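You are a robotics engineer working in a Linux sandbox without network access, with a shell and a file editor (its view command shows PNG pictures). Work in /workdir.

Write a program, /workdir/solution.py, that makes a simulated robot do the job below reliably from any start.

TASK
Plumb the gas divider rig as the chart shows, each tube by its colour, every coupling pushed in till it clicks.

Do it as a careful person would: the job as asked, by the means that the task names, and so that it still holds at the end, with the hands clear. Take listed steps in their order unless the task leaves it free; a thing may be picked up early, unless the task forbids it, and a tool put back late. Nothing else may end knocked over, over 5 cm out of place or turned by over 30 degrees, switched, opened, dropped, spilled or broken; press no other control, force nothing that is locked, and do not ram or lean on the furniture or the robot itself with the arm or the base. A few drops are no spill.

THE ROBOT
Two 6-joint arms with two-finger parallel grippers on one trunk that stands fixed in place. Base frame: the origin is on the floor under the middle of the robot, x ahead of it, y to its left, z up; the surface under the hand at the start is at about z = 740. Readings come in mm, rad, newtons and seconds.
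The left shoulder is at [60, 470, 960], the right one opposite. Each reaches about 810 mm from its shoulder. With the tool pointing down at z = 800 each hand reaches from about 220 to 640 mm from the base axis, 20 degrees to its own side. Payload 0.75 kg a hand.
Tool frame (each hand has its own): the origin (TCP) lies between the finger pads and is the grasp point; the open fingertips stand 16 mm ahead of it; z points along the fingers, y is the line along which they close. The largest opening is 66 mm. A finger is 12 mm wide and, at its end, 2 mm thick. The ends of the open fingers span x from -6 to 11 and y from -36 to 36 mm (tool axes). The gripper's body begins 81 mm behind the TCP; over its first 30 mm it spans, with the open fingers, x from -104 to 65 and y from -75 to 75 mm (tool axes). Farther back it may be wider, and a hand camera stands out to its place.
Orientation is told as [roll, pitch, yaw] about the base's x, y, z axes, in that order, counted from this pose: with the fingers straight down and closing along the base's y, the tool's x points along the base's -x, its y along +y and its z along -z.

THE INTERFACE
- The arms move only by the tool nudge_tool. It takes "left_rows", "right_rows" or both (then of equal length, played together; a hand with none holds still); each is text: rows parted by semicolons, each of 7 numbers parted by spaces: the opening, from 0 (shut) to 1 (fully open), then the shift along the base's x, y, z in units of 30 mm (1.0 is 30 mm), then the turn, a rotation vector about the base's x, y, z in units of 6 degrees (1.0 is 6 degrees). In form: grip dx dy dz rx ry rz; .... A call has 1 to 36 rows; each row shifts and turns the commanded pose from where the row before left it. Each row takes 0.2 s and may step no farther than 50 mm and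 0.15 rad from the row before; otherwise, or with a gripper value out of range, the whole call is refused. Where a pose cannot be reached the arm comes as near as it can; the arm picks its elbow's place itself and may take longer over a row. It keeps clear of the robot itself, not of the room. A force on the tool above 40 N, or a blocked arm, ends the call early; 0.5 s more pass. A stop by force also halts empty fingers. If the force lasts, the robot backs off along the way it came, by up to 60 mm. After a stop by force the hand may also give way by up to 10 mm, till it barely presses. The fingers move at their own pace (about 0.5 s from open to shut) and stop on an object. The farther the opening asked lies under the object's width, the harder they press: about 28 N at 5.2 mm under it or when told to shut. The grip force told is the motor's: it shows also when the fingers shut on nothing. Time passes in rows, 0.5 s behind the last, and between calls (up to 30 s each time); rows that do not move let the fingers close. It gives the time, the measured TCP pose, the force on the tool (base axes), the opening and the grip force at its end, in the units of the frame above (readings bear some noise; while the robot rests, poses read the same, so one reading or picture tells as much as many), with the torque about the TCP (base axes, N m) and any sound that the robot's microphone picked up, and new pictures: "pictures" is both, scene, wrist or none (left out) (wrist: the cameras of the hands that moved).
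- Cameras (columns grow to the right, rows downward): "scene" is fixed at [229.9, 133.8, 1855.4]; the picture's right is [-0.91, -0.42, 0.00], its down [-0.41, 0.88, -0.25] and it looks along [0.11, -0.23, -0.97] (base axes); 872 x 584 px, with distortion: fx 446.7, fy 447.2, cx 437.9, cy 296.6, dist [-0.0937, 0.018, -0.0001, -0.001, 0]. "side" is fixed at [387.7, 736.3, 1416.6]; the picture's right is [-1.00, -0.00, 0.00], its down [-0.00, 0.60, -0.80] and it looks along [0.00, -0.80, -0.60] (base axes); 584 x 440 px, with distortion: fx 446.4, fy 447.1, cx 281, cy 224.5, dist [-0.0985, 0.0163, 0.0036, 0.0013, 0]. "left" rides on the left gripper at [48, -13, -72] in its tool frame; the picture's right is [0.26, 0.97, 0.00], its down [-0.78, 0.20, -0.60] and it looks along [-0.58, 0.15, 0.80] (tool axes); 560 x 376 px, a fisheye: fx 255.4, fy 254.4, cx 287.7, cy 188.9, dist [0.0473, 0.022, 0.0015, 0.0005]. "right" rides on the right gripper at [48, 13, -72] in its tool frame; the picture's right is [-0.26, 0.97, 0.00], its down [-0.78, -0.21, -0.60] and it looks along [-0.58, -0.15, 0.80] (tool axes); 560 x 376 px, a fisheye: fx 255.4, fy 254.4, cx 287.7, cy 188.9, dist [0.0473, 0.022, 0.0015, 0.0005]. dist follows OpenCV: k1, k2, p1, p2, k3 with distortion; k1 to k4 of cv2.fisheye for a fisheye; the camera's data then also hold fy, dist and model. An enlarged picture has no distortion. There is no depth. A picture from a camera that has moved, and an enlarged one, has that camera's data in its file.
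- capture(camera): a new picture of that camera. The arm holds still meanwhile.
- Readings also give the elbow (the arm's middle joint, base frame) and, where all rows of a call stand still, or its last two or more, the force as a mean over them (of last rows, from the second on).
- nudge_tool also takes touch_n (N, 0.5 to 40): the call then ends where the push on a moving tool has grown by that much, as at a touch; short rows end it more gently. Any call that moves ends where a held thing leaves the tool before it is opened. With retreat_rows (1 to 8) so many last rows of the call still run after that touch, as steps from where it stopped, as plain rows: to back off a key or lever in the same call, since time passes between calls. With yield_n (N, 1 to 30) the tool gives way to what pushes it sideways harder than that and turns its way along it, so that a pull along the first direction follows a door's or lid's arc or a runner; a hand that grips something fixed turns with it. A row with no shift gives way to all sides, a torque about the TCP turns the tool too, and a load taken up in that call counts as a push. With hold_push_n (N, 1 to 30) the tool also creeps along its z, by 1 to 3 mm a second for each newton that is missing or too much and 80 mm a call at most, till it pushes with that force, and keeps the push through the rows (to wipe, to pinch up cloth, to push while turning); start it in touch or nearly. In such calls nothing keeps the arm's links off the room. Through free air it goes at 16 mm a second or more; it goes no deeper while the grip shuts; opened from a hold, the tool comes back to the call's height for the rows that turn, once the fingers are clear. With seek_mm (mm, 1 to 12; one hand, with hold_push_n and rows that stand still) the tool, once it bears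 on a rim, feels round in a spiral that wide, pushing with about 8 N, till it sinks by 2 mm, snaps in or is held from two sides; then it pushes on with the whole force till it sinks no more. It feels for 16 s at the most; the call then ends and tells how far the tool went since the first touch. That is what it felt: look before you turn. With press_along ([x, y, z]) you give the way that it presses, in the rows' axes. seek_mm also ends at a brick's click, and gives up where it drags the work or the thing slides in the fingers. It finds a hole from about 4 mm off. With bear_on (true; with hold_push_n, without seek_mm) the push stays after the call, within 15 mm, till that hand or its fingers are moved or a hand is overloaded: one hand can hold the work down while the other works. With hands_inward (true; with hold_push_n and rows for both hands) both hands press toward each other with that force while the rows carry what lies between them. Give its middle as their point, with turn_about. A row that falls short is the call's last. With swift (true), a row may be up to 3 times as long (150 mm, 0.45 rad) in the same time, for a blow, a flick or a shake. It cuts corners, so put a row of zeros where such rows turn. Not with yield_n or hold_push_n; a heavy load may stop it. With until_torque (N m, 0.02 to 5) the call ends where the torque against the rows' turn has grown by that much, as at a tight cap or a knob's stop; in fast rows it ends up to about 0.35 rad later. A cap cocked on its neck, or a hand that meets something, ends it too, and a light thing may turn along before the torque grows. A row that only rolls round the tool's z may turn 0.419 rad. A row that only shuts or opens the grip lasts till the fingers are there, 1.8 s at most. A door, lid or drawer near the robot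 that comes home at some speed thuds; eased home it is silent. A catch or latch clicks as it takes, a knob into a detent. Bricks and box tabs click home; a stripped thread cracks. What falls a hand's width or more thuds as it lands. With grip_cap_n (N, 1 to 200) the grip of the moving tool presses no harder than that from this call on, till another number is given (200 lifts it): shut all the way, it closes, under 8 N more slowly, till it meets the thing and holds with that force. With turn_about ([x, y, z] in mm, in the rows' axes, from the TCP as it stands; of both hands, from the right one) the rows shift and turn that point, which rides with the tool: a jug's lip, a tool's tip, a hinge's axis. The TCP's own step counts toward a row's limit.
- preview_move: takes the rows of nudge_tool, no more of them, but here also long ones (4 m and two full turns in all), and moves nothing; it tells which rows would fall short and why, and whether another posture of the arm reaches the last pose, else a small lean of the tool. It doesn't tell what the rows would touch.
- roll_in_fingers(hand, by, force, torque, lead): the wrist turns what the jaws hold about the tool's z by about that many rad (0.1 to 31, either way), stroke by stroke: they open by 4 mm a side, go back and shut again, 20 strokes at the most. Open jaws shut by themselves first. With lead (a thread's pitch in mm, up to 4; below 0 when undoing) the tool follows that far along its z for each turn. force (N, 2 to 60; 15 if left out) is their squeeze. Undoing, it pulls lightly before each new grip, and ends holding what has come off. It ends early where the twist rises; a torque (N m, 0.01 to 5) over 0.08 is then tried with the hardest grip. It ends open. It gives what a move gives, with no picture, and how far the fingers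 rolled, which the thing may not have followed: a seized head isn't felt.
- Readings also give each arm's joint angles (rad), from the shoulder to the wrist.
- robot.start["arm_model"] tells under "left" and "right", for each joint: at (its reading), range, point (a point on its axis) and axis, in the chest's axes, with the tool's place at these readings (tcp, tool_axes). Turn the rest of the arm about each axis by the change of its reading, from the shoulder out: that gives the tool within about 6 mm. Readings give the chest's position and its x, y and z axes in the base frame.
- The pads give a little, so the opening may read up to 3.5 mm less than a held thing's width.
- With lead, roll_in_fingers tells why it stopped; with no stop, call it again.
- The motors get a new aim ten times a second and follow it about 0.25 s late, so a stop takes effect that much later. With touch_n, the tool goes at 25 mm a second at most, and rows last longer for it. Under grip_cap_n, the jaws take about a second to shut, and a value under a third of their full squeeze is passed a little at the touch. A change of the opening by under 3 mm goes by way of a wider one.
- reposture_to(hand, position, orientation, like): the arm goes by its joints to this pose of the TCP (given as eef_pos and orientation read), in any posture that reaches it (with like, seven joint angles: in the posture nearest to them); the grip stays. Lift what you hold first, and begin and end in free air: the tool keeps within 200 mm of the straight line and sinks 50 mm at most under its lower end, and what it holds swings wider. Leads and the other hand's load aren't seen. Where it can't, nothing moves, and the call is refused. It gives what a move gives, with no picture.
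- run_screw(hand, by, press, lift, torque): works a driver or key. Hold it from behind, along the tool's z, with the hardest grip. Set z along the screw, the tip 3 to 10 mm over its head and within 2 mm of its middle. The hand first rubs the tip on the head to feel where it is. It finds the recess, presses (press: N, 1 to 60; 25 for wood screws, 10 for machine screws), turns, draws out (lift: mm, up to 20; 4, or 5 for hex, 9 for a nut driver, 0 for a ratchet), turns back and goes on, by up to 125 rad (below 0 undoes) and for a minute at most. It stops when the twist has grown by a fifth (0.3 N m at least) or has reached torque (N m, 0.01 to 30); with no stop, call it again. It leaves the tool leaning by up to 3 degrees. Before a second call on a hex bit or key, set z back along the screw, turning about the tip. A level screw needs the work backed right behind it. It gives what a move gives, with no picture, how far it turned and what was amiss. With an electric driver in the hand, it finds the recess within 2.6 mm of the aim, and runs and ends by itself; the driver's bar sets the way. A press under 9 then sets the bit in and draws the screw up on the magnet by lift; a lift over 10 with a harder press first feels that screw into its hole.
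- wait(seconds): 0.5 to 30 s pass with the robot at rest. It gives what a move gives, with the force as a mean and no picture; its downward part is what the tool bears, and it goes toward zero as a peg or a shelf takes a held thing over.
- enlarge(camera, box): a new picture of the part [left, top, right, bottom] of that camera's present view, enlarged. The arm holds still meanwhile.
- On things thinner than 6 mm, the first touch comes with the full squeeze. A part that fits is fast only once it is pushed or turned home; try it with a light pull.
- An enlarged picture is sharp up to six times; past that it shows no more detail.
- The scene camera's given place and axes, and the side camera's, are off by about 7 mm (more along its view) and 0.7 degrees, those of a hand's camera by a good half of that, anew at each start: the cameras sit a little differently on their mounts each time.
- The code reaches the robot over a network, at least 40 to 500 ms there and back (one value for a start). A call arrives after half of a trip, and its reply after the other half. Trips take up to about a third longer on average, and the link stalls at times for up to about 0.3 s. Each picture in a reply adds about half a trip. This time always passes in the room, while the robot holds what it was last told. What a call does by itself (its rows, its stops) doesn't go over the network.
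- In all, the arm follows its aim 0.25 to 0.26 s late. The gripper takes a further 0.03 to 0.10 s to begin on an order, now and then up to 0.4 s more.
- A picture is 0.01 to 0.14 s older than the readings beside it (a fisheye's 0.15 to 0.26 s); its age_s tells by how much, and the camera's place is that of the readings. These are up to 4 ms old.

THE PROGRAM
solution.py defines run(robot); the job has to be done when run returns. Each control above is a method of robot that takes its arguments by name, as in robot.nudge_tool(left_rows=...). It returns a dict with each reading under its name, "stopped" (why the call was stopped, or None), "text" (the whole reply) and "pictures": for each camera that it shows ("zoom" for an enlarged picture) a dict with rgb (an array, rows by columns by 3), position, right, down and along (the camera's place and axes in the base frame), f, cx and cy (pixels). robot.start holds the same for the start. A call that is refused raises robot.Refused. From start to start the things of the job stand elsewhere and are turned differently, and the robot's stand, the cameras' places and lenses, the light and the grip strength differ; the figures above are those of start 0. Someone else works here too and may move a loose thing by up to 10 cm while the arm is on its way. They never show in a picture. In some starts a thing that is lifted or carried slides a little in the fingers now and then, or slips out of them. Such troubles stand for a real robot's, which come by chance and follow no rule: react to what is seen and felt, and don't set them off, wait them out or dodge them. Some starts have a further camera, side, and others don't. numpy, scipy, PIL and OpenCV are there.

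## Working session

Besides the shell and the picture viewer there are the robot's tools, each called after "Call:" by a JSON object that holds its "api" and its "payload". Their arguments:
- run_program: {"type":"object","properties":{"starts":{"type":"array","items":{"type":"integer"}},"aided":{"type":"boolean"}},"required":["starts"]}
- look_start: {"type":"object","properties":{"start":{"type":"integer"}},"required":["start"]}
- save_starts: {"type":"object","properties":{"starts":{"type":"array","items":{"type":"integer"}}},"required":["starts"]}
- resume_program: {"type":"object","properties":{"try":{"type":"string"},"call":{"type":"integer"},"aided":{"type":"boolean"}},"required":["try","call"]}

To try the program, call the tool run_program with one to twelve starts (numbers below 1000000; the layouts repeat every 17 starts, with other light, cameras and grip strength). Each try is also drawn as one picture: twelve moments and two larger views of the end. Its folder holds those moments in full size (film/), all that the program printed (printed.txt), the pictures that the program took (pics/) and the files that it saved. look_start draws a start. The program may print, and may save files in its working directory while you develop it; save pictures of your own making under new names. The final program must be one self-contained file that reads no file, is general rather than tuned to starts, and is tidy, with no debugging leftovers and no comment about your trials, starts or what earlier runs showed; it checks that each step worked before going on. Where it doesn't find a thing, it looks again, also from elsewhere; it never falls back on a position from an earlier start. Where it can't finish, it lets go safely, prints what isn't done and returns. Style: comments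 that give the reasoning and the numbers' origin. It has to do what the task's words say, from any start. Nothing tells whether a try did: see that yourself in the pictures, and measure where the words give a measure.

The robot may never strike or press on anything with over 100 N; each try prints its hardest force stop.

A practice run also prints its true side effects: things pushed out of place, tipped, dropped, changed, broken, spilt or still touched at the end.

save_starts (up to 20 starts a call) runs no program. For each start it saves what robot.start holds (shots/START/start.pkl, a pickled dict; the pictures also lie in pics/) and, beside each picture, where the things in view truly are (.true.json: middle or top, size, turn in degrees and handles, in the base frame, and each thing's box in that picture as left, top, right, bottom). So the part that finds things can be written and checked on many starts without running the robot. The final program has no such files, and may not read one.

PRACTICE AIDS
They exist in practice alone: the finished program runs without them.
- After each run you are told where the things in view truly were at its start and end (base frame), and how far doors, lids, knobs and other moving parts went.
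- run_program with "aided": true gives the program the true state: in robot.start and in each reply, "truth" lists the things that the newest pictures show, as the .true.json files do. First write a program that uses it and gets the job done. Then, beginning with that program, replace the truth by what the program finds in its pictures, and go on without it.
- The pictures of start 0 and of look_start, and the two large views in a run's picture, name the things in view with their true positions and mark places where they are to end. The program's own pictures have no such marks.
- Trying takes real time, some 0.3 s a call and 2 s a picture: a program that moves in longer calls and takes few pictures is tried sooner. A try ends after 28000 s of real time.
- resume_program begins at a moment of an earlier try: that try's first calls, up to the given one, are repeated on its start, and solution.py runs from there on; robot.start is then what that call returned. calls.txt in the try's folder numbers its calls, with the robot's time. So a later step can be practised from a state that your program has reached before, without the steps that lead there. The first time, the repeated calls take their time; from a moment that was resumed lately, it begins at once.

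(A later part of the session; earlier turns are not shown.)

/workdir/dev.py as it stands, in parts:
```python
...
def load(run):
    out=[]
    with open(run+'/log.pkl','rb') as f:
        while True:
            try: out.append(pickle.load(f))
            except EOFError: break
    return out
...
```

```bash
cd /workdir && cat src/e_bench.py; cat tail_dev.py; cat off.py; cat t8.py; cat dev.py; cat mont.py
```

```text
# ---------------------------------------------------------------------------------------------------------------
# The map of the bench

class Coupling:
    def __init__(self, colour, x):
        self.colour, self.x = colour, x
        self.pose = lying_pose(x)
        self.middle = self.pose[0]

    def spine(self):
        """Points along its axis, each with the radius there."""
        return np.array([[*to_world(self.pose, X * s), radius] for low, high, radius in (COLLAR, BODY, STEM)
                         for s in np.arange(low + 2, high, 3)])

    def port(self):
        """The port that it sticks in, if any."""
        gaps = np.linalg.norm(PORTS - to_world(self.pose, X * BODY[1]), axis=1)
        return int(gaps.argmin()) if gaps.min() < 14 else None


def in_front(points):
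    """Whether points lie over the strip of bench before the rig."""
    return (points[..., 0] < -3) & (points[..., 0] > -380) & (abs(points[..., 1] - PORTS[:, 1].mean()) < 650)


def tube_mask(view, colour):
    return (view.verdict(colour) > 0).astype(np.uint8)


def near_views(views, point, count=3):
    """The views that show the surroundings of a point most fully and from nearest."""
    around = point + grid([-24, 0, 24], [-12, 0, 12], [0])
    worth = [sample(view.seen, view.project(around), 0).mean() ** 2 * view.scale(point) for view in views]
    return [views[i] for i in np.argsort(worth)[::-1][:count] if worth[i] > 0.3]


def thick_spots(views, colour):
    """Places at which all views show this colour much thicker than a tube, the surest first."""
    depths = [cv2.distanceTransform(cv2.morphologyEx(tube_mask(view, colour), cv2.MORPH_CLOSE, np.ones((3, 3))),
                                    cv2.DIST_L2, 5) for view in views]
    heights = np.arange(LYING, 52, 2.0)
    spots = []
    for view, depth in zip(views, depths):
        pixels = np.argwhere(depth > 2)[:, ::-1]
        core = np.zeros(depth.shape, np.uint8)
        core[depth > 2] = depth[depth > 2] > 4.3 * view.scale(view.at_height(pixels, LYING)) + 0.5
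        for pixel in cv2.connectedComponentsWithStats(core)[3][1:]:
            points = view.at_height(pixel, heights[:, None])
            thickness, weight = np.zeros(len(points)), np.full(len(points), 0.3)
            for other, other_depth in zip(views, depths):
                at, scale = other.project(points), other.scale(points)
                counts = abs(sample(other.verdict(colour), at, 0)) * scale ** 2
                thickness += counts * np.minimum(sample(other_depth, at, 0) / scale, BODY[2])
                weight += counts
            sureness = np.where(in_front(points), thickness / weight - 0.01 * heights, 0)
            if sureness.max() > 3:
                spots.append((sureness.max(), points[sureness.argmax()]))
    return [point for _, point in sorted(spots, key=lambda spot: -spot[0])]


def find_couplings(views, colour):
    """The couplings of a colour that the views show, two at the most."""
    found, tried = [], []
    for spot in thick_spots(views, colour):
        near = near_views(views, spot)
        if not near or len(tried) == 5 or any(np.linalg.norm(spot - other) < 13 for other in tried):
            continue
        tried.append(spot)
        lying = spot[2] < LYING + 5
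        trials = grid(*spot[:, None], np.arange(-180, 180, 15) * DEG, [0] if lying else np.array([0, -30, 30]) * DEG)
        x = best_match(near, colour, lying_pose, trials)[0]
        steps = [2.5, 2.5, 0, 7 * DEG, 0] if lying else [2.5, 2.5, 2.5, 7 * DEG, 9 * DEG]
        # Only collar, tube and stem tell the ends apart, so both ways round get their full fit.
        either_way = [refine_match(near, colour, lying_pose, y, steps) for y in (x, np.r_[x[:3], wrap(x[3] + np.pi), -x[4]])]
        x, score = max(either_way, key=lambda match: match[1])
        print('      spot', colour, spot.round(1), x[:3].round(1), (x[3:] / DEG).round(), [round(m[1]) for m in either_way], round(score), len(near))  #D
        if score > 280:
            found.append((score, Coupling(colour, x)))
    best = []
    for _, coupling in sorted(found, key=lambda item: -item[0]):
        if all(np.linalg.norm(coupling.middle - other.middle) > 12 for other in best):
            best.append(coupling)
    return best[:2]


def trace_tube(views, colour, couplings):
    """Points along a tube: those on one view's lines of sight to it that no other view shows to be empty."""
    verdicts, lines = [], []
    for view in views:
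        own = tube_mask(view, colour)
        verdict = cv2.dilate(view.verdict(colour).astype(np.float32), np.ones((3, 3)))
        depth = cv2.GaussianBlur(cv2.distanceTransform(own, cv2.DIST_L2, 5), (0, 0), 0.8)
        pixels = np.argwhere((own > 0) & (depth > cv2.dilate(depth, np.ones((3, 3))) - 0.25))[::2, ::-1]
        for coupling in couplings:
            pixels = pixels[part_in_sight(view, coupling.pose, pixels, [(-18, 17, 10), (14, 31, 6)]) < 0]
        verdicts.append(verdict)
        lines.append(view.at_height(pixels, np.arange(TUBE_RADIUS, 60, 2.0)[:, None, None]))
    points = np.concatenate(lines, 1)
    points = points[:, in_front(points).any(0)]
    # Views that show a point with less than 0.6 pixels to the mm lose a tube in their blur and have no vote.
    votes = np.array([sample(verdict, view.project(points), 0) * (view.scale(points) > 0.6)
                      for view, verdict in zip(views, verdicts)])
    support = np.where(in_front(points) & (votes.min(0) > -0.5), (votes > 0.5).sum(0), 0)
    # Of the heights along one line of sight that most views agree with, take the mean; the bench, if it is among them.
    best = (support == support.max(0)) & (support >= 2)
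    best[0] |= (support[0] == 1) & ~best.any(0)
    best[1:] &= ~best[0]
    keep = best.any(0)
    return (points * best[..., None]).sum(0)[keep] / best.sum(0)[keep, None]


def lies_under(views, lower, upper):
    """Whether one tube passes under another: at a crossing it is the lower one that shows in two pieces."""
    pieces = 0
    for view in views:
        masks = [tube_mask(view, colour) for colour in (lower, upper)]
        meeting = np.all([cv2.dilate(mask, np.ones((7, 7))) for mask in masks], 0)
        places = view.at_height(np.argwhere(meeting)[:, ::-1], TUBE_RADIUS)
        meeting[meeting] = in_front(places) & (view.scale(places) > 0.7)
        counts = [len(np.unique(cv2.connectedComponents(mask)[1][meeting & (mask > 0)])) for mask in masks]
        pieces += counts[0] - counts[1]
    return pieces > 0


class BenchMap:
    """The couplings and tubes that some views of the bench show."""

    def __init__(self, views, colours):
        self.views = views
        self.couplings = [coupling for colour in colours for coupling in find_couplings(views, colour)]
        self.tubes = {colour: trace_tube(views, colour, self.of(colour)) for colour in HUES}

    def of(self, colour):
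        return [coupling for coupling in self.couplings if coupling.colour == colour]

    def others(self, coupling):
        """What else lies about, as two arrays of x, y, z and radius: the tubes, and the other couplings."""
        own = self.tubes[coupling.colour]
        local = to_local(coupling.pose, own)
        # Right beside a coupling, its own colour is its own blur.
        tubes = [own[(abs(local[:, 1]) > 12) | (abs(local[:, 0]) > 40)]]
        tubes += [points for colour, points in self.tubes.items() if colour != coupling.colour]
        spines = [other.spine() for other in self.couplings if other is not coupling]
        return np.insert(np.vstack(tubes), 3, TUBE_RADIUS, axis=1), np.vstack(spines + [np.zeros((0, 4))])


def side_room(coupling, shift, things):
    """The free width to the left and right of a coupling's axis, at any height, where the fingertips come down."""
    local = to_local((coupling.middle, heading(coupling.x[3])), things[:, :3])
    beside = (local[:, 0] > shift - 11) & (local[:, 0] < shift + 10)
    # The second nearest point counts, as a single one may be a stray.
    return np.array([np.sort(np.r_[(abs(local[:, 1]) - things[:, 3])[beside & (side * local[:, 1] > 0)], 50, 50])[1]
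                     for side in (1, -1)])


import sys; sys.path.insert(0,'/workdir')
from dev import Log
import time,pickle
def run(robot):
    sys.stdout=open('dbg.txt','w');np.set_printoptions(suppress=True,linewidth=250)
    robot=Log(robot);t=time.time()
    hands=[Hand(robot,h) for h in('left','right')]
    for h in hands:
        h.mount,f=fit_mount(View(h,robot.start['pictures'][h.name]));print(h.mount[0],f)
    hands[1].stand_aside()
    for h in hands:
        Survey(h).run()
        for k,y in list(enumerate(np.arange(60,-900,-130)))[::-h.side]:
            if abs(y-h.shoulder[0][1])>470:continue
            poses=[(np.array([-115-60*(k%2),y,160]),hand_axes(-h.side*15*DEG,t*DEG,-h.side*r*DEG)) for t,r in((0,0),(0,10),(5,20),(10,30),(20,35))]
            h.look_from(next((p for p in poses if h.strain(h.inverse(p))<.5),poses[-1]))
        h.stand_aside()
    pickle.dump({h.name:(h.offsets,h.mount,h.shoulder) for h in hands},open('cal.pkl','wb'))
    print('real',time.time()-t,time.process_time())
    sys.stdout.flush()
# offline helpers: rebuild Views of a logged run
import core, glob, json, pickle, cv2, numpy as np, sys
from core import *
from dev import load
from mont import mont
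np.set_printoptions(suppress=True,linewidth=200,precision=2)
def loadpic(f):
    d=json.load(open(f[:-4]+'.json')); d['rgb']=cv2.imread(f)[:,:,::-1].copy(); return d
def pics(run):
    lg=load(run);P=[(f,json.load(open(f[:-4]+'.json'))) for f in sorted(glob.glob(run+'/pics/*.png'),key=lambda f:int(f.split('/')[-1].split('_')[0]))];out=[];last=lg[0][3]
    for n,name,kw,r in lg:
        if 'left_eef_pos' in r:last=r
        for c,p in r['pictures'].items():
            for i,(f,j) in enumerate(P):
                if f.endswith(c+'.png') and np.allclose(j['position'],p['position'],atol=.01) and abs(j['f']-p['f'])<.01:
                    out.append((n,kw.get('camera',c),last,f));P.pop(i);break
    st=dict(lg[0][3]);st['pictures']={c:loadpic(f) for n,c,_,f in out if n==0}
    return st,lg,out
def mkview(arms,p):
    n,c,r,f=p;arms[c].read(r);v=View(arms[c],loadpic(f));v.n=n;v.file=f;return v
def show(v): return np.clip(v.rgb[:,:,::-1]*110/v.level,0,255).astype(np.uint8).copy()
def dots(im,px,col=(255,0,255),r=1):
    for p in px: cv2.circle(im,tuple(int(round(a)) for a in np.clip(p,-1e4,1e4)),r,col,-1)
class Fake:
    def __init__(s,st): s.start=st
def hands_of(run,st,cal=True):
    H={h:Hand(Fake(st),h) for h in('left','right')};rig=None
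    if cal:
        c=pickle.load(open(run+'/cal.pkl','rb'))
        for h in H:H[h].offsets,H[h].mount,H[h].shoulder=c[h];H[h].knows_rig=True
    else:
        for h in H:H[h].mount=fit_mount(View(H[h],st['pictures'][h]))[0]
    return H
def truths(lg,upto=1e9):
    T={}
    for l in lg:
        if l[0]>upto:break
        for t in l[3].get('truth',[]):
            if 'coupling' in t['name']:
                a=np.radians(t['yaw']+90);T[(t['name'].split()[0],tuple(t['centre']))]=(np.array(t['centre'])-7*np.array([np.cos(a),np.sin(a),0]),a)
    return T

BGR={'red':(0,0,255),'yellow':(0,200,230),'green':(0,170,0),'blue':(255,80,0),'purple':(200,0,160)}
def drawmap(b,k=1.5):
    im=np.full((int(340*k),int(1100*k),3),255,np.uint8);px=lambda p:np.c_[(170-p[:,1])*k,(10-p[:,0])*k]
    dots(im,px(PORTS),(0,0,0),5)
    for c,t in b.tubes.items():
        for p,z in zip(px(t),t[:,2]):dots(im,[p],BGR[c],1 if z<8 else 2 if z<20 else 3)
    for c in b.couplings:
        sp=c.spine()
        for p,r in zip(px(sp),sp[:,3]):cv2.circle(im,tuple(p.round().astype(int)),int(r*k),BGR[c.colour],1)
    return im
from off import *
import time
ims=[]
for s in (1,10,11,12,13):
    run='runs/009_start%d'%s
    st,lg,P=pics(run);H=hands_of(run,st);T=truths(lg)
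    V=[mkview(H,p) for p in P if p[0]>0];V=[v for v in V if abs(v.tool[0][2]-160)<12 and abs(v.tool[0][0]+145)>22 and v.tool[1][0,2]<.2]
    t=time.time();b=BenchMap(V,HUES);print(s,len(V),'time',time.time()-t)
    org=np.array([560.5 if s!=12 else 510.5,281.7 if s in(1,11,13) else 331.7,740])
    for c in b.couplings:
        k=min((k for k in T if k[0]==c.colour),key=lambda k:np.linalg.norm(T[k][0]-org-c.middle));tu,sp=b.others(c)
        print('   ',c.colour,c.middle+org-T[k][0],((c.x[3]-T[k][1])/DEG).round(),side_room(c,-2,tu),side_room(c,-2,sp))
    print([(a,c) for a,c in itertools.permutations(HUES,2) if lies_under(V,a,c)])
    ims.append(drawmap(b,1.));print("z",[np.percentile(t[:,2],[25,50,75]) for t in b.tubes.values()])
    if s==12:cv2.imwrite('v/b.png',mont([show(v) for v in V],3))
cv2.imwrite('v/a.png',mont(ims,1))
import numpy as np, pickle
from scipy.spatial.transform import Rotation as Rot
R0=np.diag([-1.,1,-1])
class Log:
    """wraps robot, logs every reply (without rgb)"""
    def __init__(s,robot):
        s._r=robot; s.start=robot.start; s.Refused=robot.Refused; s.n=0
        s._f=open('log.pkl','wb'); s._put('start',{},robot.start)
    def _put(s,name,kw,r):
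        q=dict(r); q['pictures']={c:{k:v for k,v in p.items() if k!='rgb'} for c,p in r.get('pictures',{}).items()}
        pickle.dump((s.n,name,kw,q),s._f); s._f.flush()
    def __getattr__(s,name):
        f=getattr(s._r,name)
        def g(**kw):
            s.n+=1
            r=f(**kw); s._put(name,kw,r); return r
        return g
def load(run):
    out=[]
    with open(run+'/log.pkl','rb') as f:
        while True:
            try: out.append(pickle.load(f))
            except EOFError: break
    return out
def pose(r,h):
    return np.array(r[h+'_eef_pos']), Rot.from_euler('xyz',r[h+'_orientation']).as_matrix()@R0
def toolR(yaw,tilt,roll=0):
    return Rot.from_euler('z',yaw,degrees=True).as_matrix()@Rot.from_euler('x',roll,degrees=True).as_matrix()@Rot.from_euler('y',-tilt,degrees=True).as_matrix()@R0
class Arm:
    def __init__(s,robot,h):
        s.r=robot;s.h=h;s.p,s.R=pose(robot.start,h);s.g=1.
    def go(s,p,R=None,g=None,still=1,step=35,**kw):
        p=np.array(p,float); R=s.R if R is None else R
        if g is not None:s.g=g
        d=p-s.p; w=Rot.from_matrix(R@s.R.T).as_rotvec()
        n=int(max(1,np.ceil(np.linalg.norm(d)/step),np.ceil(np.linalg.norm(w)/.12)))
        row=lambda d,w:' '.join('%.5f'%x for x in [s.g,*(d/30),*(np.degrees(w)/6)])
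        rows=[row(d/n,w/n)]*n+[row(d*0,w*0)]*still
        r=s.r.nudge_tool(**{s.h+'_rows':';'.join(rows)},**kw)
        s.p,s.R=p,R
        mp,mR=pose(r,s.h)
        print(s.r.n,s.h,'cmd',p.round(1),'err',(mp-p).round(1),np.degrees(Rot.from_matrix(mR@R.T).as_rotvec()).round(2),'F',r[s.h+'_ft_force'],'op',r[s.h+'_opening'],r['stopped'],'t',r['time'])
        s.last=r
        return r
J6=[0,1,3,4,5,6]
def rotm(w):
    a=np.linalg.norm(w)
    if a<1e-12: return np.eye(3)
    k=np.asarray(w)/a;K=np.array([[0,-k[2],k[1]],[k[2],0,-k[0]],[-k[1],k[0],0]])
    return np.eye(3)+np.sin(a)*K+(1-np.cos(a))*K@K
def rotv(R): return Rot.from_matrix(R).as_rotvec()
class Kin:
    def __init__(s,start,h):
        m=start['arm_model'][h]; c=np.array(start['chest position']);A=np.array(start['chest axes']).T
        s.at=np.array(m['at'])[J6]; s.pt=np.array(m['point'])[J6]@A.T+c; s.ax=np.array(m['axis'])[J6]@A.T
        s.ax/=np.linalg.norm(s.ax,axis=1)[:,None]
        s.tcp=A@np.array(m['tcp'])+c; s.R=Rot.from_matrix(A@np.array(m['tool_axes']).T).as_matrix(); s.rng=np.array(m['range'])[J6]
    def fk(s,q,jac=False):
        R=np.eye(3);t=np.zeros(3);P=[];W=[]
        for i in range(6):
            P.append(R@s.pt[i]+t);W.append(R@s.ax[i])
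            Q=rotm(s.ax[i]*(q[i]-s.at[i])); t=t+R@(s.pt[i]-Q@s.pt[i]); R=R@Q
        p=R@s.tcp+t
        if jac:
            W=np.array(W);return p,R@s.R,np.vstack([np.cross(W,p-np.array(P)).T,W.T])
        return p,R@s.R
    def ik(s,p,R,q):
        q=np.array(q,float)
        for i in range(30):
            a,B,J=s.fk(q,True); e=np.r_[p-a,rotv(R@B.T)]
            d=np.linalg.solve(J,e); q+=d*min(1,.3/max(1e-9,abs(d).max()))
            if abs(d).max()<1e-7:break
        return q
BAND=np.array([3,15,8,2,5,2])*1e-3
class Arm2:
    def __init__(s,robot,h,off,start=None):
        s.r=robot;s.h=h;s.K=Kin(start or robot.start,h);s.off=np.radians(off);s.g=1.;s.slack=np.zeros(6);s.read(robot.start)
    def read(s,r):
        s.last=r;s.rp,s.rR=pose(r,s.h);s.q=s.K.ik(s.rp,s.rR,np.array(r[s.h+'_joint angles'])[J6]);s.p,s.R=s.K.fk(s.q+s.off)
    def row(s,d,w): return ' '.join('%.5f'%x for x in [s.g,*(np.array(d)/30),*(np.degrees(w)/6)])
    def raw(s,rows,**kw):
        r=s.r.nudge_tool(**{s.h+'_rows':';'.join(rows)},**kw);s.read(r)
        extra=[k+': '+str(v) for k,v in r.items() if not k.startswith(('left','right','chest')) and k not in('stopped','text','time','pictures','truth')]
        print(s.r.n,s.h,'at',s.p.round(1),'F',r[s.h+'_ft_force'],'op',r[s.h+'_opening'],r[s.h+'_grasp_force'],r['stopped'],'t',r['time'],extra,flush=True)
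        return r
    def go(s,p,R,g=None,still=1,step=30,n=1,tol=.5,**kw):
        if g is not None:s.g=g
        for i in range(n):
            qt=s.K.ik(np.array(p,float),R,s.q+s.off)-s.off;dq=qt-s.q
            want=np.where(abs(dq)>6e-4,BAND*np.sign(dq),s.slack);dc=dq+.8*(want-s.slack)
            a,B=s.K.fk(s.q+dc);d=a-s.rp;w=rotv(B@s.rR.T)
            m=int(max(1,np.ceil(np.linalg.norm(d)/step),np.ceil(np.linalg.norm(w)/.12)));q0=s.q
            r=s.raw([s.row(d/m,w/m)]*m+[s.row(d*0,w*0)]*still,**kw)
            mv=s.q-q0;s.slack=np.where(abs(mv)>3e-3,BAND*np.sign(mv),np.clip(s.slack+dc-mv,-BAND,BAND))
            print('     err',(s.p-p).round(1),np.degrees(rotv(s.R@R.T)).round(1))
            if np.linalg.norm(s.p-p)<tol or r['stopped']:break
        return r
def zoomat(robot,P,cam,X,w):
    d=np.array(X)-P['position'];u=P['cx']+P['f']*(d@P['right'])/(d@P['along']);v=P['cy']+P['f']*(d@P['down'])/(d@P['along']);w=P['f']*w/(d@P['along'])
    return robot.enlarge(camera=cam,box=[int(u-w),int(v-w),int(u+w),int(v+w)])
import sys,cv2,numpy as np
def mont(ims,cols,w=None):
    if w: ims=[cv2.resize(i,(w,int(i.shape[0]*w/i.shape[1])),interpolation=cv2.INTER_AREA if w<i.shape[1] else cv2.INTER_CUBIC) for i in ims]
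    H=max(i.shape[0] for i in ims);W=max(i.shape[1] for i in ims)
    rows=(len(ims)+cols-1)//cols
    o=np.zeros((rows*H,cols*W,3),np.uint8)
    for k,i in enumerate(ims): o[k//cols*H:k//cols*H+i.shape[0],k%cols*W:k%cols*W+i.shape[1]]=i
    return o
if __name__=='__main__':
    out,cols,w=sys.argv[1],int(sys.argv[2]),int(sys.argv[3])
    ims=[]
    for f in sys.argv[4:]:
        i=cv2.imread(f); cv2.putText(i,f.split('/')[-1][:-4],(4,16),0,0.55,(0,255,255),1); ims.append(i)
    cv2.imwrite(out,mont(ims,cols,w))
```

```bash
cd /workdir && ls runs shots | head -80; ls runs/009_start12 runs/007*; python3 t8.py 2>&1 | grep -v spot | head -80
```

```text
runs:
002_start1
003_start15
004_start1
005_start15
005_start9
006_start10
006_start3
006_start4
006_start8
007_start15
008_start1
008_start10
008_start12
008_start9
009_start1
009_start10
009_start11
009_start12
009_start13

shots:
0
1
10
11
12
13
14
15
16
17
18
19
2
3
4
5
6
7
8
9
runs/007_start15:
calls.txt
dbg.txt
film
film.png
log.pkl
pics
printed.txt
solution.py

runs/009_start12:
cal.pkl
calls.txt
dbg.txt
film
film.png
log.pkl
pics
printed.txt
solution.py
1 8 time 2.442229747772217
    red [-0.53 -0.32  0.  ] -0.0 [50. 50.] [50. 50.]
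    red [-0.15  0.16  0.  ] -0.0 [50. 50.] [50. 50.]
    yellow [-0.68 -0.14  0.  ] 1.0 [50. 50.] [50. 50.]
    yellow [-0.71  0.3   0.  ] 1.0 [50. 50.] [50. 50.]
    green [-0.04 -1.56  0.  ] -1.0 [50. 50.] [50. 50.]
    green [-0.51 -0.7   0.  ] 1.0 [50. 50.] [50. 50.]
    blue [-0.49 -0.6   0.  ] -0.0 [50.   35.51] [50.   32.09]
    blue [-0.36 -1.02  0.  ] -1.0 [37.61 35.05] [33.62 31.05]
    purple [-0.06 -0.58  0.  ] 0.0 [36.79 50.  ] [34.25 50.  ]
    purple [-0.96 -1.49  0.  ] -0.0 [36.86 35.95] [35.18 35.79]
[('red', 'yellow'), ('red', 'purple'), ('blue', 'yellow')]
z [array([2., 2., 2.]), array([2., 2., 5.]), array([2., 2., 5.]), array([2., 2., 5.]), array([2., 2., 5.])]
10 8 time 1.8301775455474854
    red [0.27 0.33 2.  ] 2.0 [50. 50.] [50. 50.]
    red [1.17 1.19 0.  ] -0.0 [50. 50.] [50. 50.]
    yellow [-0.49 -1.14  0.  ] -1.0 [50.    7.76] [50. 50.]
    yellow [ 1.13 -0.82  0.  ] 1.0 [50. 50.] [50. 50.]
    green [-1.17 -0.24  0.  ] -1.0 [50.   21.12] [50. 50.]
    green [-0.02  0.16  2.  ] 1.0 [50.   19.38] [50. 50.]
    blue [ 0.05 -3.29  0.  ] -0.0 [50. 50.] [50. 50.]
    blue [ 0.05 -3.14  0.  ] -0.0 [50. 50.] [50. 50.]
    purple [0.82 0.4  0.  ] 0.0 [22.1 50. ] [50. 50.]
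    purple [2.05 1.88 2.  ] -2.0 [50. 50.] [50. 50.]
[('yellow', 'red'), ('yellow', 'blue'), ('purple', 'green')]
z [array([2., 2., 6.]), array([2., 2., 7.]), array([5., 6., 7.]), array([2., 2., 4.]), array([2., 2., 2.])]
11 8 time 2.330249071121216
    red [0.39 0.26 0.  ] 1.0 [50.    6.92] [50. 50.]
    red [-0.27 -0.72  0.  ] 0.0 [50.   10.34] [50. 50.]
    yellow [-0.92  0.15  0.  ] 1.0 [50. 50.] [50. 50.]
    yellow [-2.46 -0.75  0.  ] -1.0 [50. 50.] [50. 50.]
    green [ 0.28 -1.78  0.  ] -1.0 [50. 50.] [50. 50.]
    green [-1.29 -1.11  0.  ] 1.0 [50. 50.] [50. 50.]
    blue [-0.28 -0.45  0.  ] 0.0 [50. 50.] [50. 50.]
    blue [0.21 0.93 0.  ] -1.0 [50. 50.] [50. 50.]
    purple [-0.19  0.31  0.  ] 1.0 [46.69 50.  ] [35.74 50.  ]
    purple [-0.17 -1.46  0.  ] -0.0 [50. 50.] [50.   34.29]
[('blue', 'purple')]
z [array([2., 5., 7.]), array([2., 2., 5.]), array([2., 2., 2.]), array([2., 2., 6.]), array([2., 5., 7.])]
12 7 time 2.2354373931884766
    red [-1.32 -0.62  0.  ] -0.0 [50. 50.] [50.   47.14]
    red [ 0.46 -0.74  0.  ] -0.0 [50. 50.] [50. 50.]
    yellow [-0.58 -1.97  0.  ] 2.0 [50. 50.] [49.26 50.  ]
    yellow [-1.18 -0.47  0.  ] 0.0 [50.   34.72] [50. 50.]
    green [-1.39 -0.68  0.  ] 2.0 [50. 50.] [50. 50.]
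    green [-1.17 -0.68  0.  ] -0.0 [50. 50.] [50. 50.]
    blue [ 1.2  -0.91  0.  ] 1.0 [50. 50.] [50. 50.]
    blue [ 3.91 -0.56  0.  ] -150.0 [50. 50.] [50. 50.]
    purple [-0.8   0.06  0.  ] 0.0 [50. 50.] [50. 50.]
    purple [0.   0.89 0.  ] 1.0 [47.48 50.  ] [35.88 50.  ]
[('yellow', 'red'), ('blue', 'yellow'), ('purple', 'blue')]
z [array([2., 2., 2.]), array([2., 2., 6.]), array([2., 4., 5.]), array([2., 2., 5.]), array([2., 2., 6.])]
13 8 time 2.5582661628723145
    red [ 0.47 -0.25  0.  ] 1.0 [50.   41.41] [50. 50.]
    red [-0.22  0.    0.  ] -1.0 [12.88 50.  ] [50. 50.]
    yellow [-1.1  -0.95  0.  ] 1.0 [50. 50.] [50. 50.]
    yellow [-1.43 -0.95  0.  ] 1.0 [50. 50.] [50. 50.]
    green [-0.05 -1.54  0.  ] 0.0 [50. 50.] [50. 50.]
    green [ 0.04 -2.8   0.  ] 0.0 [50. 50.] [50. 50.]
    blue [-0.37 -0.16  0.  ] -2.0 [50. 50.] [50. 50.]
    blue [-0.79 -0.11  0.  ] -0.0 [50. 50.] [50. 50.]
    purple [-0.05 -1.8   0.  ] -1.0 [32.11 41.89] [50. 50.]
    purple [-0.62 -1.76  0.  ] -0.0 [50.   35.14] [50. 50.]
[('red', 'yellow'), ('green', 'blue'), ('blue', 'yellow'), ('blue', 'purple'), ('purple', 'green')]
z [array([2., 2., 5.]), array([2., 2., 8.]), array([2., 2., 2.]), array([2., 2., 2.]), array([2., 5., 6.])]
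```

View /workdir/start0/pics/000_scene.png

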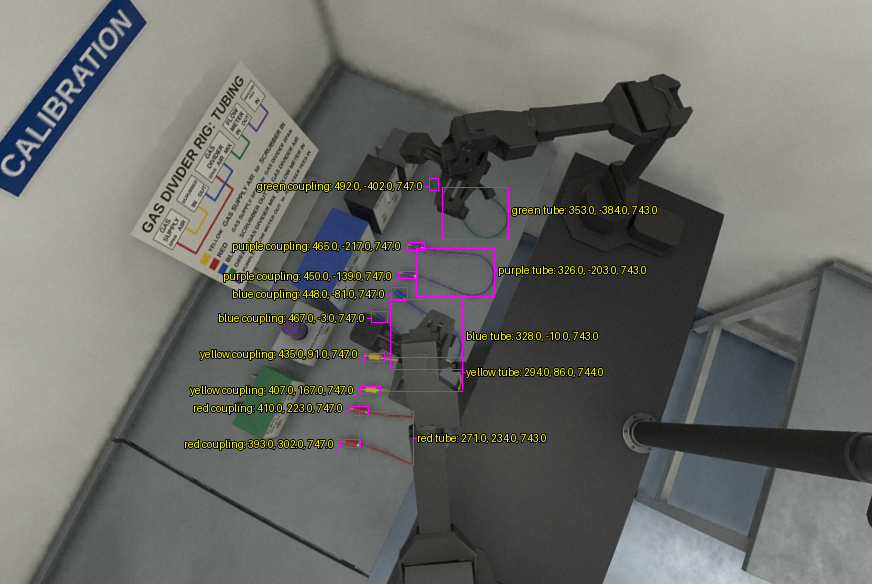

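View /workdir/v/a.png

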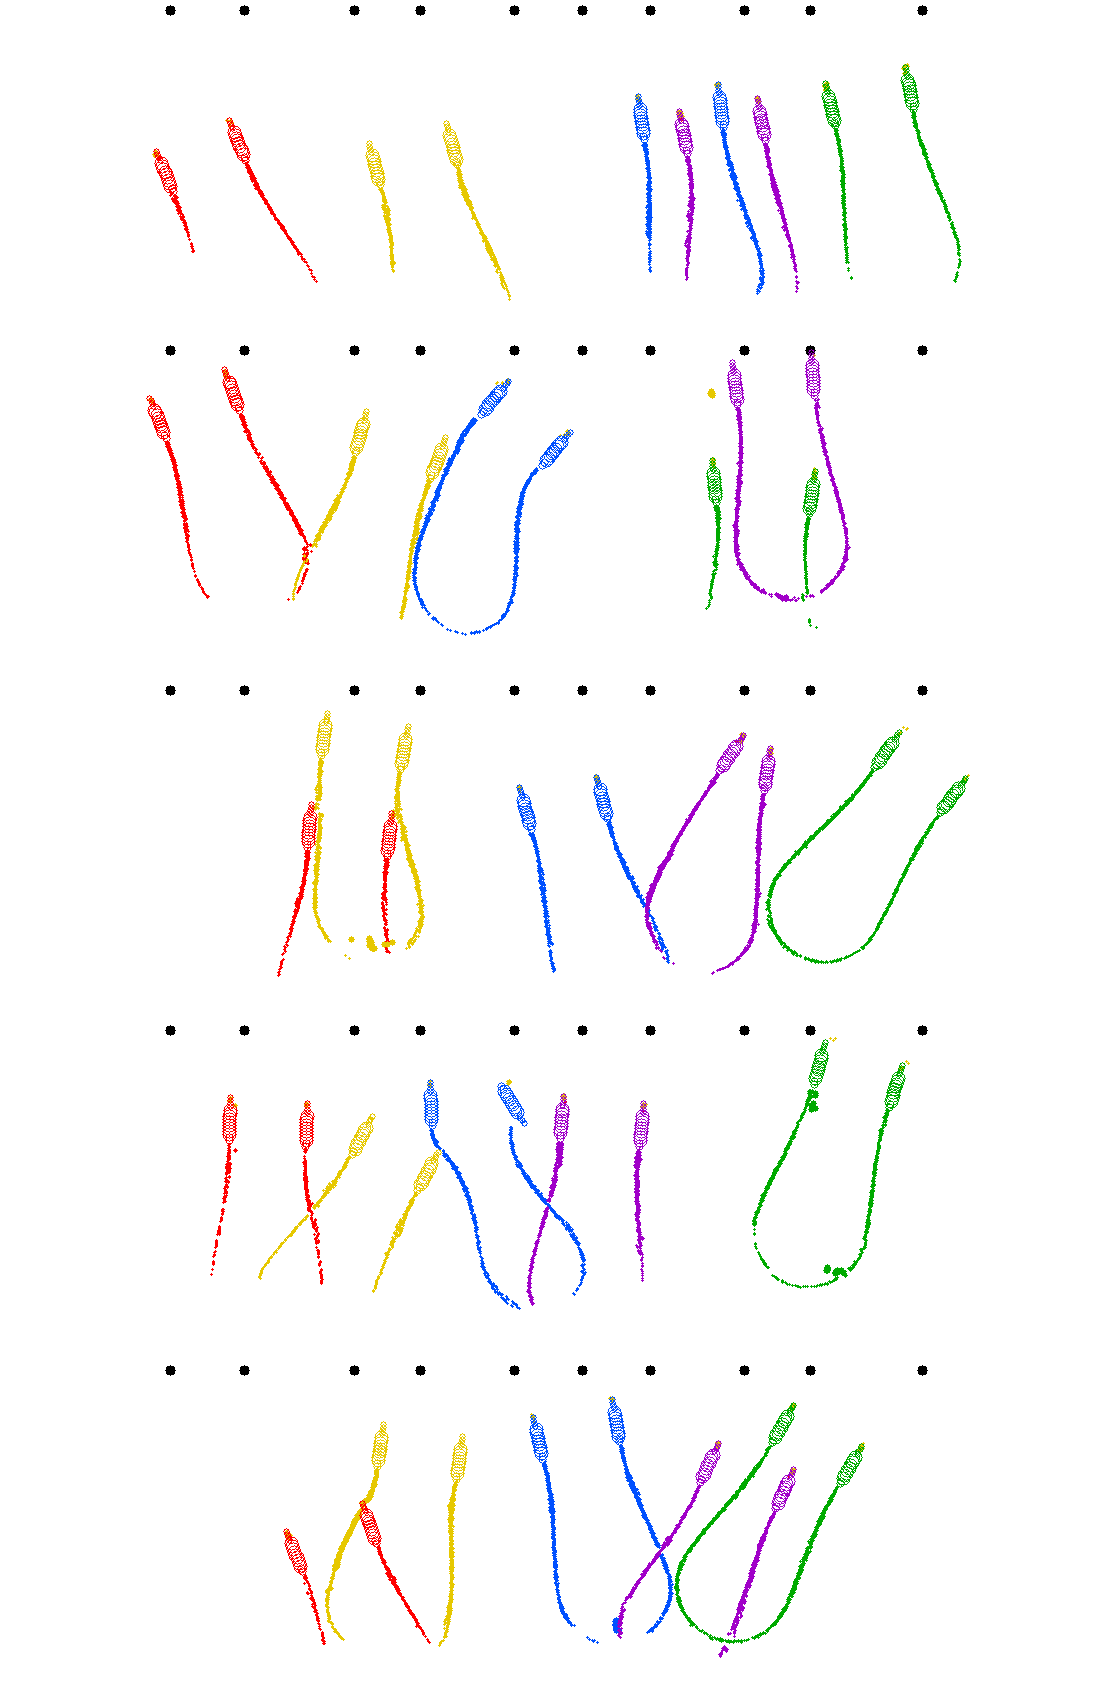

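```bash
cd /workdir && cat runs/007_start15/dbg.txt | cut -c1-200 | head -80; python3 - <<'E'
import json,glob,numpy as np
for s in range(17):
    T={}
    for f in glob.glob('shots/%d/pics/*.true.json'%s):
        d=json.load(open(f))
        d=d if isinstance(d,list) else d.get('things',d)
        for t in d:
            T[(t['name'],tuple(t['centre']) if 'centre' in t else None)]=t
    print(s,' '.join('%s(%d,%d,%d)'%(k[0][0],k[1][0],k[1][1],(t['yaw']+270)%360-180) for k,t in sorted(T.items(),key=lambda i:-i[0][1][1]) if 'coupling' in k[0]), set(k[0] for k in T if 'coupling' not in k[0] and 'tube' not in k[0]))
E
```

```text
1 left at [405.5 134.9 837.5] F [1.8, -2.3, 5.2] op 65.9 0.2 None t 2.6 []
     err [-4.6  5.  -0.5] [-0.   0.3 -0.4]
3 left at [432.3 129.3 783.9] F [-8.0, 7.9, 5.7] op 33.1 0.1 None t 4.3 []
     err [ 2.2 -0.6  0.8] [-0.  -0.  -0.1]
4 left at [430.9 127.8 784.1] F [6.3, -6.0, -2.7] op 33.1 0.0 None t 5.5 []
     err [ 0.8 -2.1  1. ] [-0.3 -0.2  0. ]
5 left at [429.6 129.3 782.5] F [7.5, -9.9, -4.6] op 33.1 0.0 None t 6.8 []
     err [-0.6 -0.6 -0.5] [ 0.   0.  -0.1]
7 left at [431.3 128.9 766.2] F [-0.1, -0.6, 6.1] op 33.1 0.1 None t 8.0 []
     err [ 1.2 -1.   3.2] [-0.4 -0.8 -0. ]
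8 left at [427.1 132.3 760.2] F [-10.0, 11.7, 4.6] op 33.1 0.0 None t 9.0 []
     err [-3.   2.4 -2.8] [0.7 0.8 0.2]
9 left at [430.2 129.  761.6] F [-0.6, -1.4, -4.4] op 33.1 0.1 None t 10.0 []
     err [ 0.1 -0.8 -1.4] [-0.3 -0.1 -0.1]
10 left at [430.4 131.6 761.6] F [-0.7, 1.1, -6.8] op 33.1 0.1 None t 11.1 []
     err [ 0.3  1.8 -1.4] [0.5 0.  0.1]
11 left at [431.  128.3 762.2] F [-4.2, 4.4, 5.3] op 33.1 0.1 None t 12.1 []
     err [ 0.8 -1.5  4.2] [-0.4 -0.1 -0.4]
12 left at [431.2 129.2 760.6] F [-1.6, 2.4, 4.5] op 33.1 0.1 None t 13.1 []
     err [ 1.1 -0.7  2.5] [-0.4 -0.4  0.4]
13 left at [430.7 129.5 759.4] F [-6.2, 8.4, 6.5] op 33.1 0.2 None t 14.1 []
     err [ 0.6 -0.4  1.4] [-0.  -0.2 -0. ]
15 left at [430.3 128.6 759.2] F [-1.9, -0.1, 6.8] op 13.0 23.9 None t 15.3 []
17 left at [418.5 133.6 789.7] F [10.5, -10.8, -8.9] op 13.0 23.6 None t 16.8 []
     err [-1.6  3.8 -8.3] [1.1 0.7 0.4]
18 left at [436.6 255.1 793.8] F [9.9, -9.1, -7.5] op 13.0 24.5 None t 18.6 []
     err [-1.2 -2.4  3.5] [-0.4  0.2 -0.6]
19 left at [439.5 257.3 794.9] F [-5.5, 2.9, 4.4] op 13.0 23.6 None t 19.6 []
     err [ 1.7 -0.2  4.6] [-0.4 -0.7  0.3]
20 left at [438.6 258.1 791.3] F [-1.9, 1.0, 5.6] op 13.0 24.0 None t 20.6 []
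     err [0.8 0.6 1. ] [-0.  -0.4  0.2]
21 left at [436.3 257.2 789.7] F [-5.7, 4.5, 5.6] op 13.0 24.5 None t 21.7 []
     err [-1.5 -0.3 -0.6] [-0.1  0.5 -0.2]
[{'name': 'yellow coupling', 'centre': [445.0, 258.0, 778.0], 'size': [14.0, 14.0, 48.0], 'yaw': -90.0, 'tilt': 89, 'foot_top_z': [771.0, 785.0]}, {'name': 'yellow coupling', 'centre': [407.0, 54.0, 7
23 left at [455.5 259.4 787.6] F [-11.5, 6.6, 3.8] op 13.0 24.1 None t 22.9 []
     err [-2.2  1.9 -2.7] [ 0.3  0.4 -0.2]
24 left at [459.7 257.  790.7] F [-4.6, 5.2, -4.8] op 13.0 24.0 None t 23.9 []
     err [ 1.9 -0.5  0.3] [-0.3  0.1  0.6]
25 left at [458.1 256.4 790.3] F [9.8, -7.2, -7.3] op 13.0 24.2 None t 24.9 []
     err [ 0.3 -1.1 -0. ] [ 0.1 -0.1 -0.3]
26 left at [457.6 258.9 789.2] F [9.6, -6.5, -6.9] op 13.0 24.0 None t 26.0 []
     err [-0.2  1.4 -1.1] [0.1 0.1 0.2]
[{'name': 'yellow coupling', 'centre': [467.0, 261.0, 778.0], 'size': [14.0, 14.0, 48.0], 'yaw': -90.0, 'tilt': 90, 'foot_top_z': [771.0, 785.0]}, {'name': 'yellow coupling', 'centre': [410.0, 53.0, 7
28 left at [468.5 257.9 792. ] F [-12.4, 6.6, 3.3] op 13.0 23.7 None t 27.2 []
     err [0.7 0.4 1.7] [ 0.1 -0.3 -0.3]
29 left at [468.1 257.8 791.3] F [-5.6, 5.3, 4.2] op 13.0 23.7 None t 28.2 []
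     err [0.3 0.3 1. ] [-0.2 -0.2  0.4]
30 left at [467.1 257.  790.8] F [-7.4, 6.5, 4.8] op 13.0 24.5 None t 29.3 []
     err [-0.7 -0.5  0.4] [ 0.   0.1 -0. ]
31 left at [468.3 256.2 791.6] F [-2.9, 0.8, 5.1] op 13.0 24.1 None t 30.3 []
     err [ 0.5 -1.3  1.3] [ 0.1 -0.3 -0.5]
[{'name': 'yellow coupling', 'centre': [477.0, 258.0, 780.0], 'size': [14.0, 14.0, 48.0], 'yaw': -91.0, 'tilt': 90, 'foot_top_z': [773.0, 787.0]}, {'name': 'yellow coupling', 'centre': [411.0, 53.0, 7
33 left at [471.6 257.6 788.5] F [-11.8, 7.4, 3.7] op 13.0 24.0 None t 31.5 []
     err [-2.2  0.1 -1.8] [ 0.2  0.5 -0. ]
34 left at [474.7 257.7 789.9] F [-4.1, 1.5, -2.3] op 13.0 23.8 None t 32.5 []
     err [ 0.9  0.2 -0.4] [-0.1 -0.2  0.1]
35 left at [474.3 257.5 790. ] F [-3.3, 4.3, -5.4] op 13.0 24.0 None t 33.5 []
     err [ 0.5 -0.  -0.3] [-0.1  0.1  0.2]
36 left at [472.3 258.1 788.6] F [12.5, -6.9, -7.5] op 13.0 23.6 None t 34.6 []
     err [-1.5  0.6 -1.7] [-0.   0.3  0.1]
[{'name': 'yellow coupling', 'centre': [481.0, 260.0, 777.0], 'size': [14.0, 14.0, 48.0], 'yaw': -90.0, 'tilt': 90, 'foot_top_z': [770.0, 784.0]}, {'name': 'yellow coupling', 'centre': [412.0, 52.0, 7
40 left at [471.6 257.5 788.6] F [-4.8, 2.7, -4.5] op 13.0 24.2 None t 36.4 []
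41 left at [474.1 257.2 790.4] F [-6.3, 2.2, -2.5] op 13.0 24.3 None t 37.6 []
[{'name': 'yellow coupling', 'centre': [483.0, 259.0, 779.0], 'size': [14.0, 14.0, 48.0], 'yaw': -90.0, 'tilt': 90, 'foot_top_z': [772.0, 786.0]}, {'name': 'yellow coupling', 'centre': [412.0, 52.0, 7
43 left at [477.8 256.5 792.9] F [-7.3, 4.9, -1.8] op 13.0 23.7 None t 39.0 []
44 left at [480.3 255.8 794.7] F [-11.6, 7.8, -0.5] op 13.0 24.0 None t 40.2 []
45 left at [480.6 255.6 794.7] F [-21.2, 8.7, 3.3] op 13.0 24.4 None t 41.5 []
[{'name': 'yellow coupling', 'centre': [490.0, 257.0, 783.0], 'size': [14.0, 14.0, 48.0], 'yaw': -90.0, 'tilt': 90, 'foot_top_z': [776.0, 790.0]}, {'name': 'yellow coupling', 'centre': [412.0, 52.0, 7
47 left at [481.9 255.3 793.2] F [-21.2, 9.6, 2.4] op 13.0 24.0 None t 42.9 []
48 left at [486.7 255.9 792.9] F [-17.1, 8.1, 0.0] op 13.0 24.0 None t 44.3 []
49 left at [489.1 255.7 792.5] F [-22.1, 9.7, 4.9] op 13.0 24.0 None t 45.5 []
[{'name': 'yellow coupling', 'centre': [498.0, 258.0, 781.0], 'size': [14.0, 14.0, 48.0], 'yaw': -90.0, 'tilt': 88, 'foot_top_z': [773.0, 788.0]}, {'name': 'yellow coupling', 'centre': [414.0, 51.0, 7
51 left at [491.  255.6 792.2] F [-23.2, 10.4, 5.0] op 13.0 24.4 None t 46.9 []
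52 left at [493.8 255.5 792.1] F [-24.3, 11.0, 3.6] op 13.0 23.8 None t 48.1 ['heard: snap']
0 r(393,302,12) r(410,223,12) y(407,167,21) y(435,91,16) b(467,-3,-12) b(448,-81,-14) p(450,-139,11) p(465,-217,11) g(492,-402,-24) g(459,-476,-24) set()
1 r(403,289,23) r(434,216,23) y(411,78,14) y(431,1,14) b(457,-188,8) p(443,-229,11) b(469,-267,8) p(455,-308,10) g(470,-377,12) g(486,-455,12) set()
2 r(477,234,-24) r(445,161,-24) y(490,63,-17) y(467,-13,-17) b(470,-85,-4) b(464,-165,-4) p(484,-289,-6) g(410,-359,-1) p(476,-369,-6) g(409,-439,-1) set()
3 r(497,225,-30) r(457,156,-30) y(459,11,25) y(493,-61,25) b(419,-146,20) b(445,-222,18) p(414,-268,14) p(430,-347,10) g(482,-500,-30) g(442,-570,-30) set()
4 r(435,376,21) r(464,301,21) y(394,197,14) y(413,120,14) b(433,48,-32) b(375,-16,-22) p(492,-166,-32) p(450,-234,-32) g(442,-287,-22) g(411,-361,-22) set()
5 r(467,347,23) r(499,273,23) y(426,124,13) y(444,46,13) b(432,-15,10) b(445,-94,10) p(511,-171,4) p(517,-250,4) g(460,-308,16) g(483,-385,16) set()
6 r(514,279,-15) r(493,202,-15) y(439,106,29) y(476,35,25) b(457,-67,-3) b(453,-148,-5) p(514,-234,-17) g(389,-298,10) p(490,-310,-18) g(406,-374,12) set()
7 r(406,243,29) r(445,173,29) y(480,114,28) y(518,43,28) b(471,-44,36) b(518,-108,36) p(498,-268,3) p(503,-347,3) g(391,-349,33) g(436,-417,34) set()
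8 r(510,245,-29) r(471,175,-29) y(524,-18,-12) y(507,-97,-12) b(428,-111,7) b(438,-191,7) p(538,-278,-2) p(536,-358,-2) g(409,-411,-9) g(396,-490,-9) set()
9 r(464,249,-13) r(446,171,-13) y(482,69,-9) y(469,-10,-9) b(498,-117,-6) p(521,-164,-1) b(489,-197,-6) p(520,-244,-1) g(462,-370,28) g(499,-441,28) set()
10 r(496,345,20) r(523,270,20) y(481,141,-16) y(457,64,-19) b(516,8,-40) b(465,-53,-40) g(433,-212,4) p(530,-233,7) g(423,-310,-7) p(538,-312,6) set()
11 r(428,142,-6) y(521,127,-9) r(420,63,-6) y(509,48,-9) b(446,-72,15) b(456,-150,16) p(501,-280,-34) p(485,-316,-9) g(505,-436,-36) g(458,-501,-36) set()
12 r(425,273,-2) r(421,196,-2) y(409,140,-30) y(374,73,-28) b(439,72,2) b(442,-8,2) p(427,-61,-6) p(420,-140,-6) g(482,-318,-17) g(459,-394,-17) set()
13 r(382,159,21) r(411,84,21) y(490,72,-9) y(478,-7,-9) b(497,-85,13) b(514,-163,12) p(472,-257,-25) g(510,-330,-30) p(445,-332,-24) g(469,-399,-30) set()
14 r(455,309,11) r(470,230,11) y(412,47,38) y(461,-16,38) b(430,-99,9) b(436,-178,3) p(451,-236,-18) p(427,-312,-18) g(454,-361,24) g(487,-434,24) set()
15 r(414,363,7) r(424,283,7) y(440,129,-5) y(398,56,-1) b(406,-16,-20) b(380,-93,-21) p(460,-215,9) p(474,-291,3) g(466,-372,-35) g(420,-438,-34) {'tubing chart'}
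16 r(421,336,-24) r(389,263,-24) y(468,131,-8) y(456,52,-8) b(423,-137,10) p(436,-181,5) b(437,-216,9) p(438,-261,3) g(445,-377,-15) g(424,-454,-15) {'tubing chart'}
```

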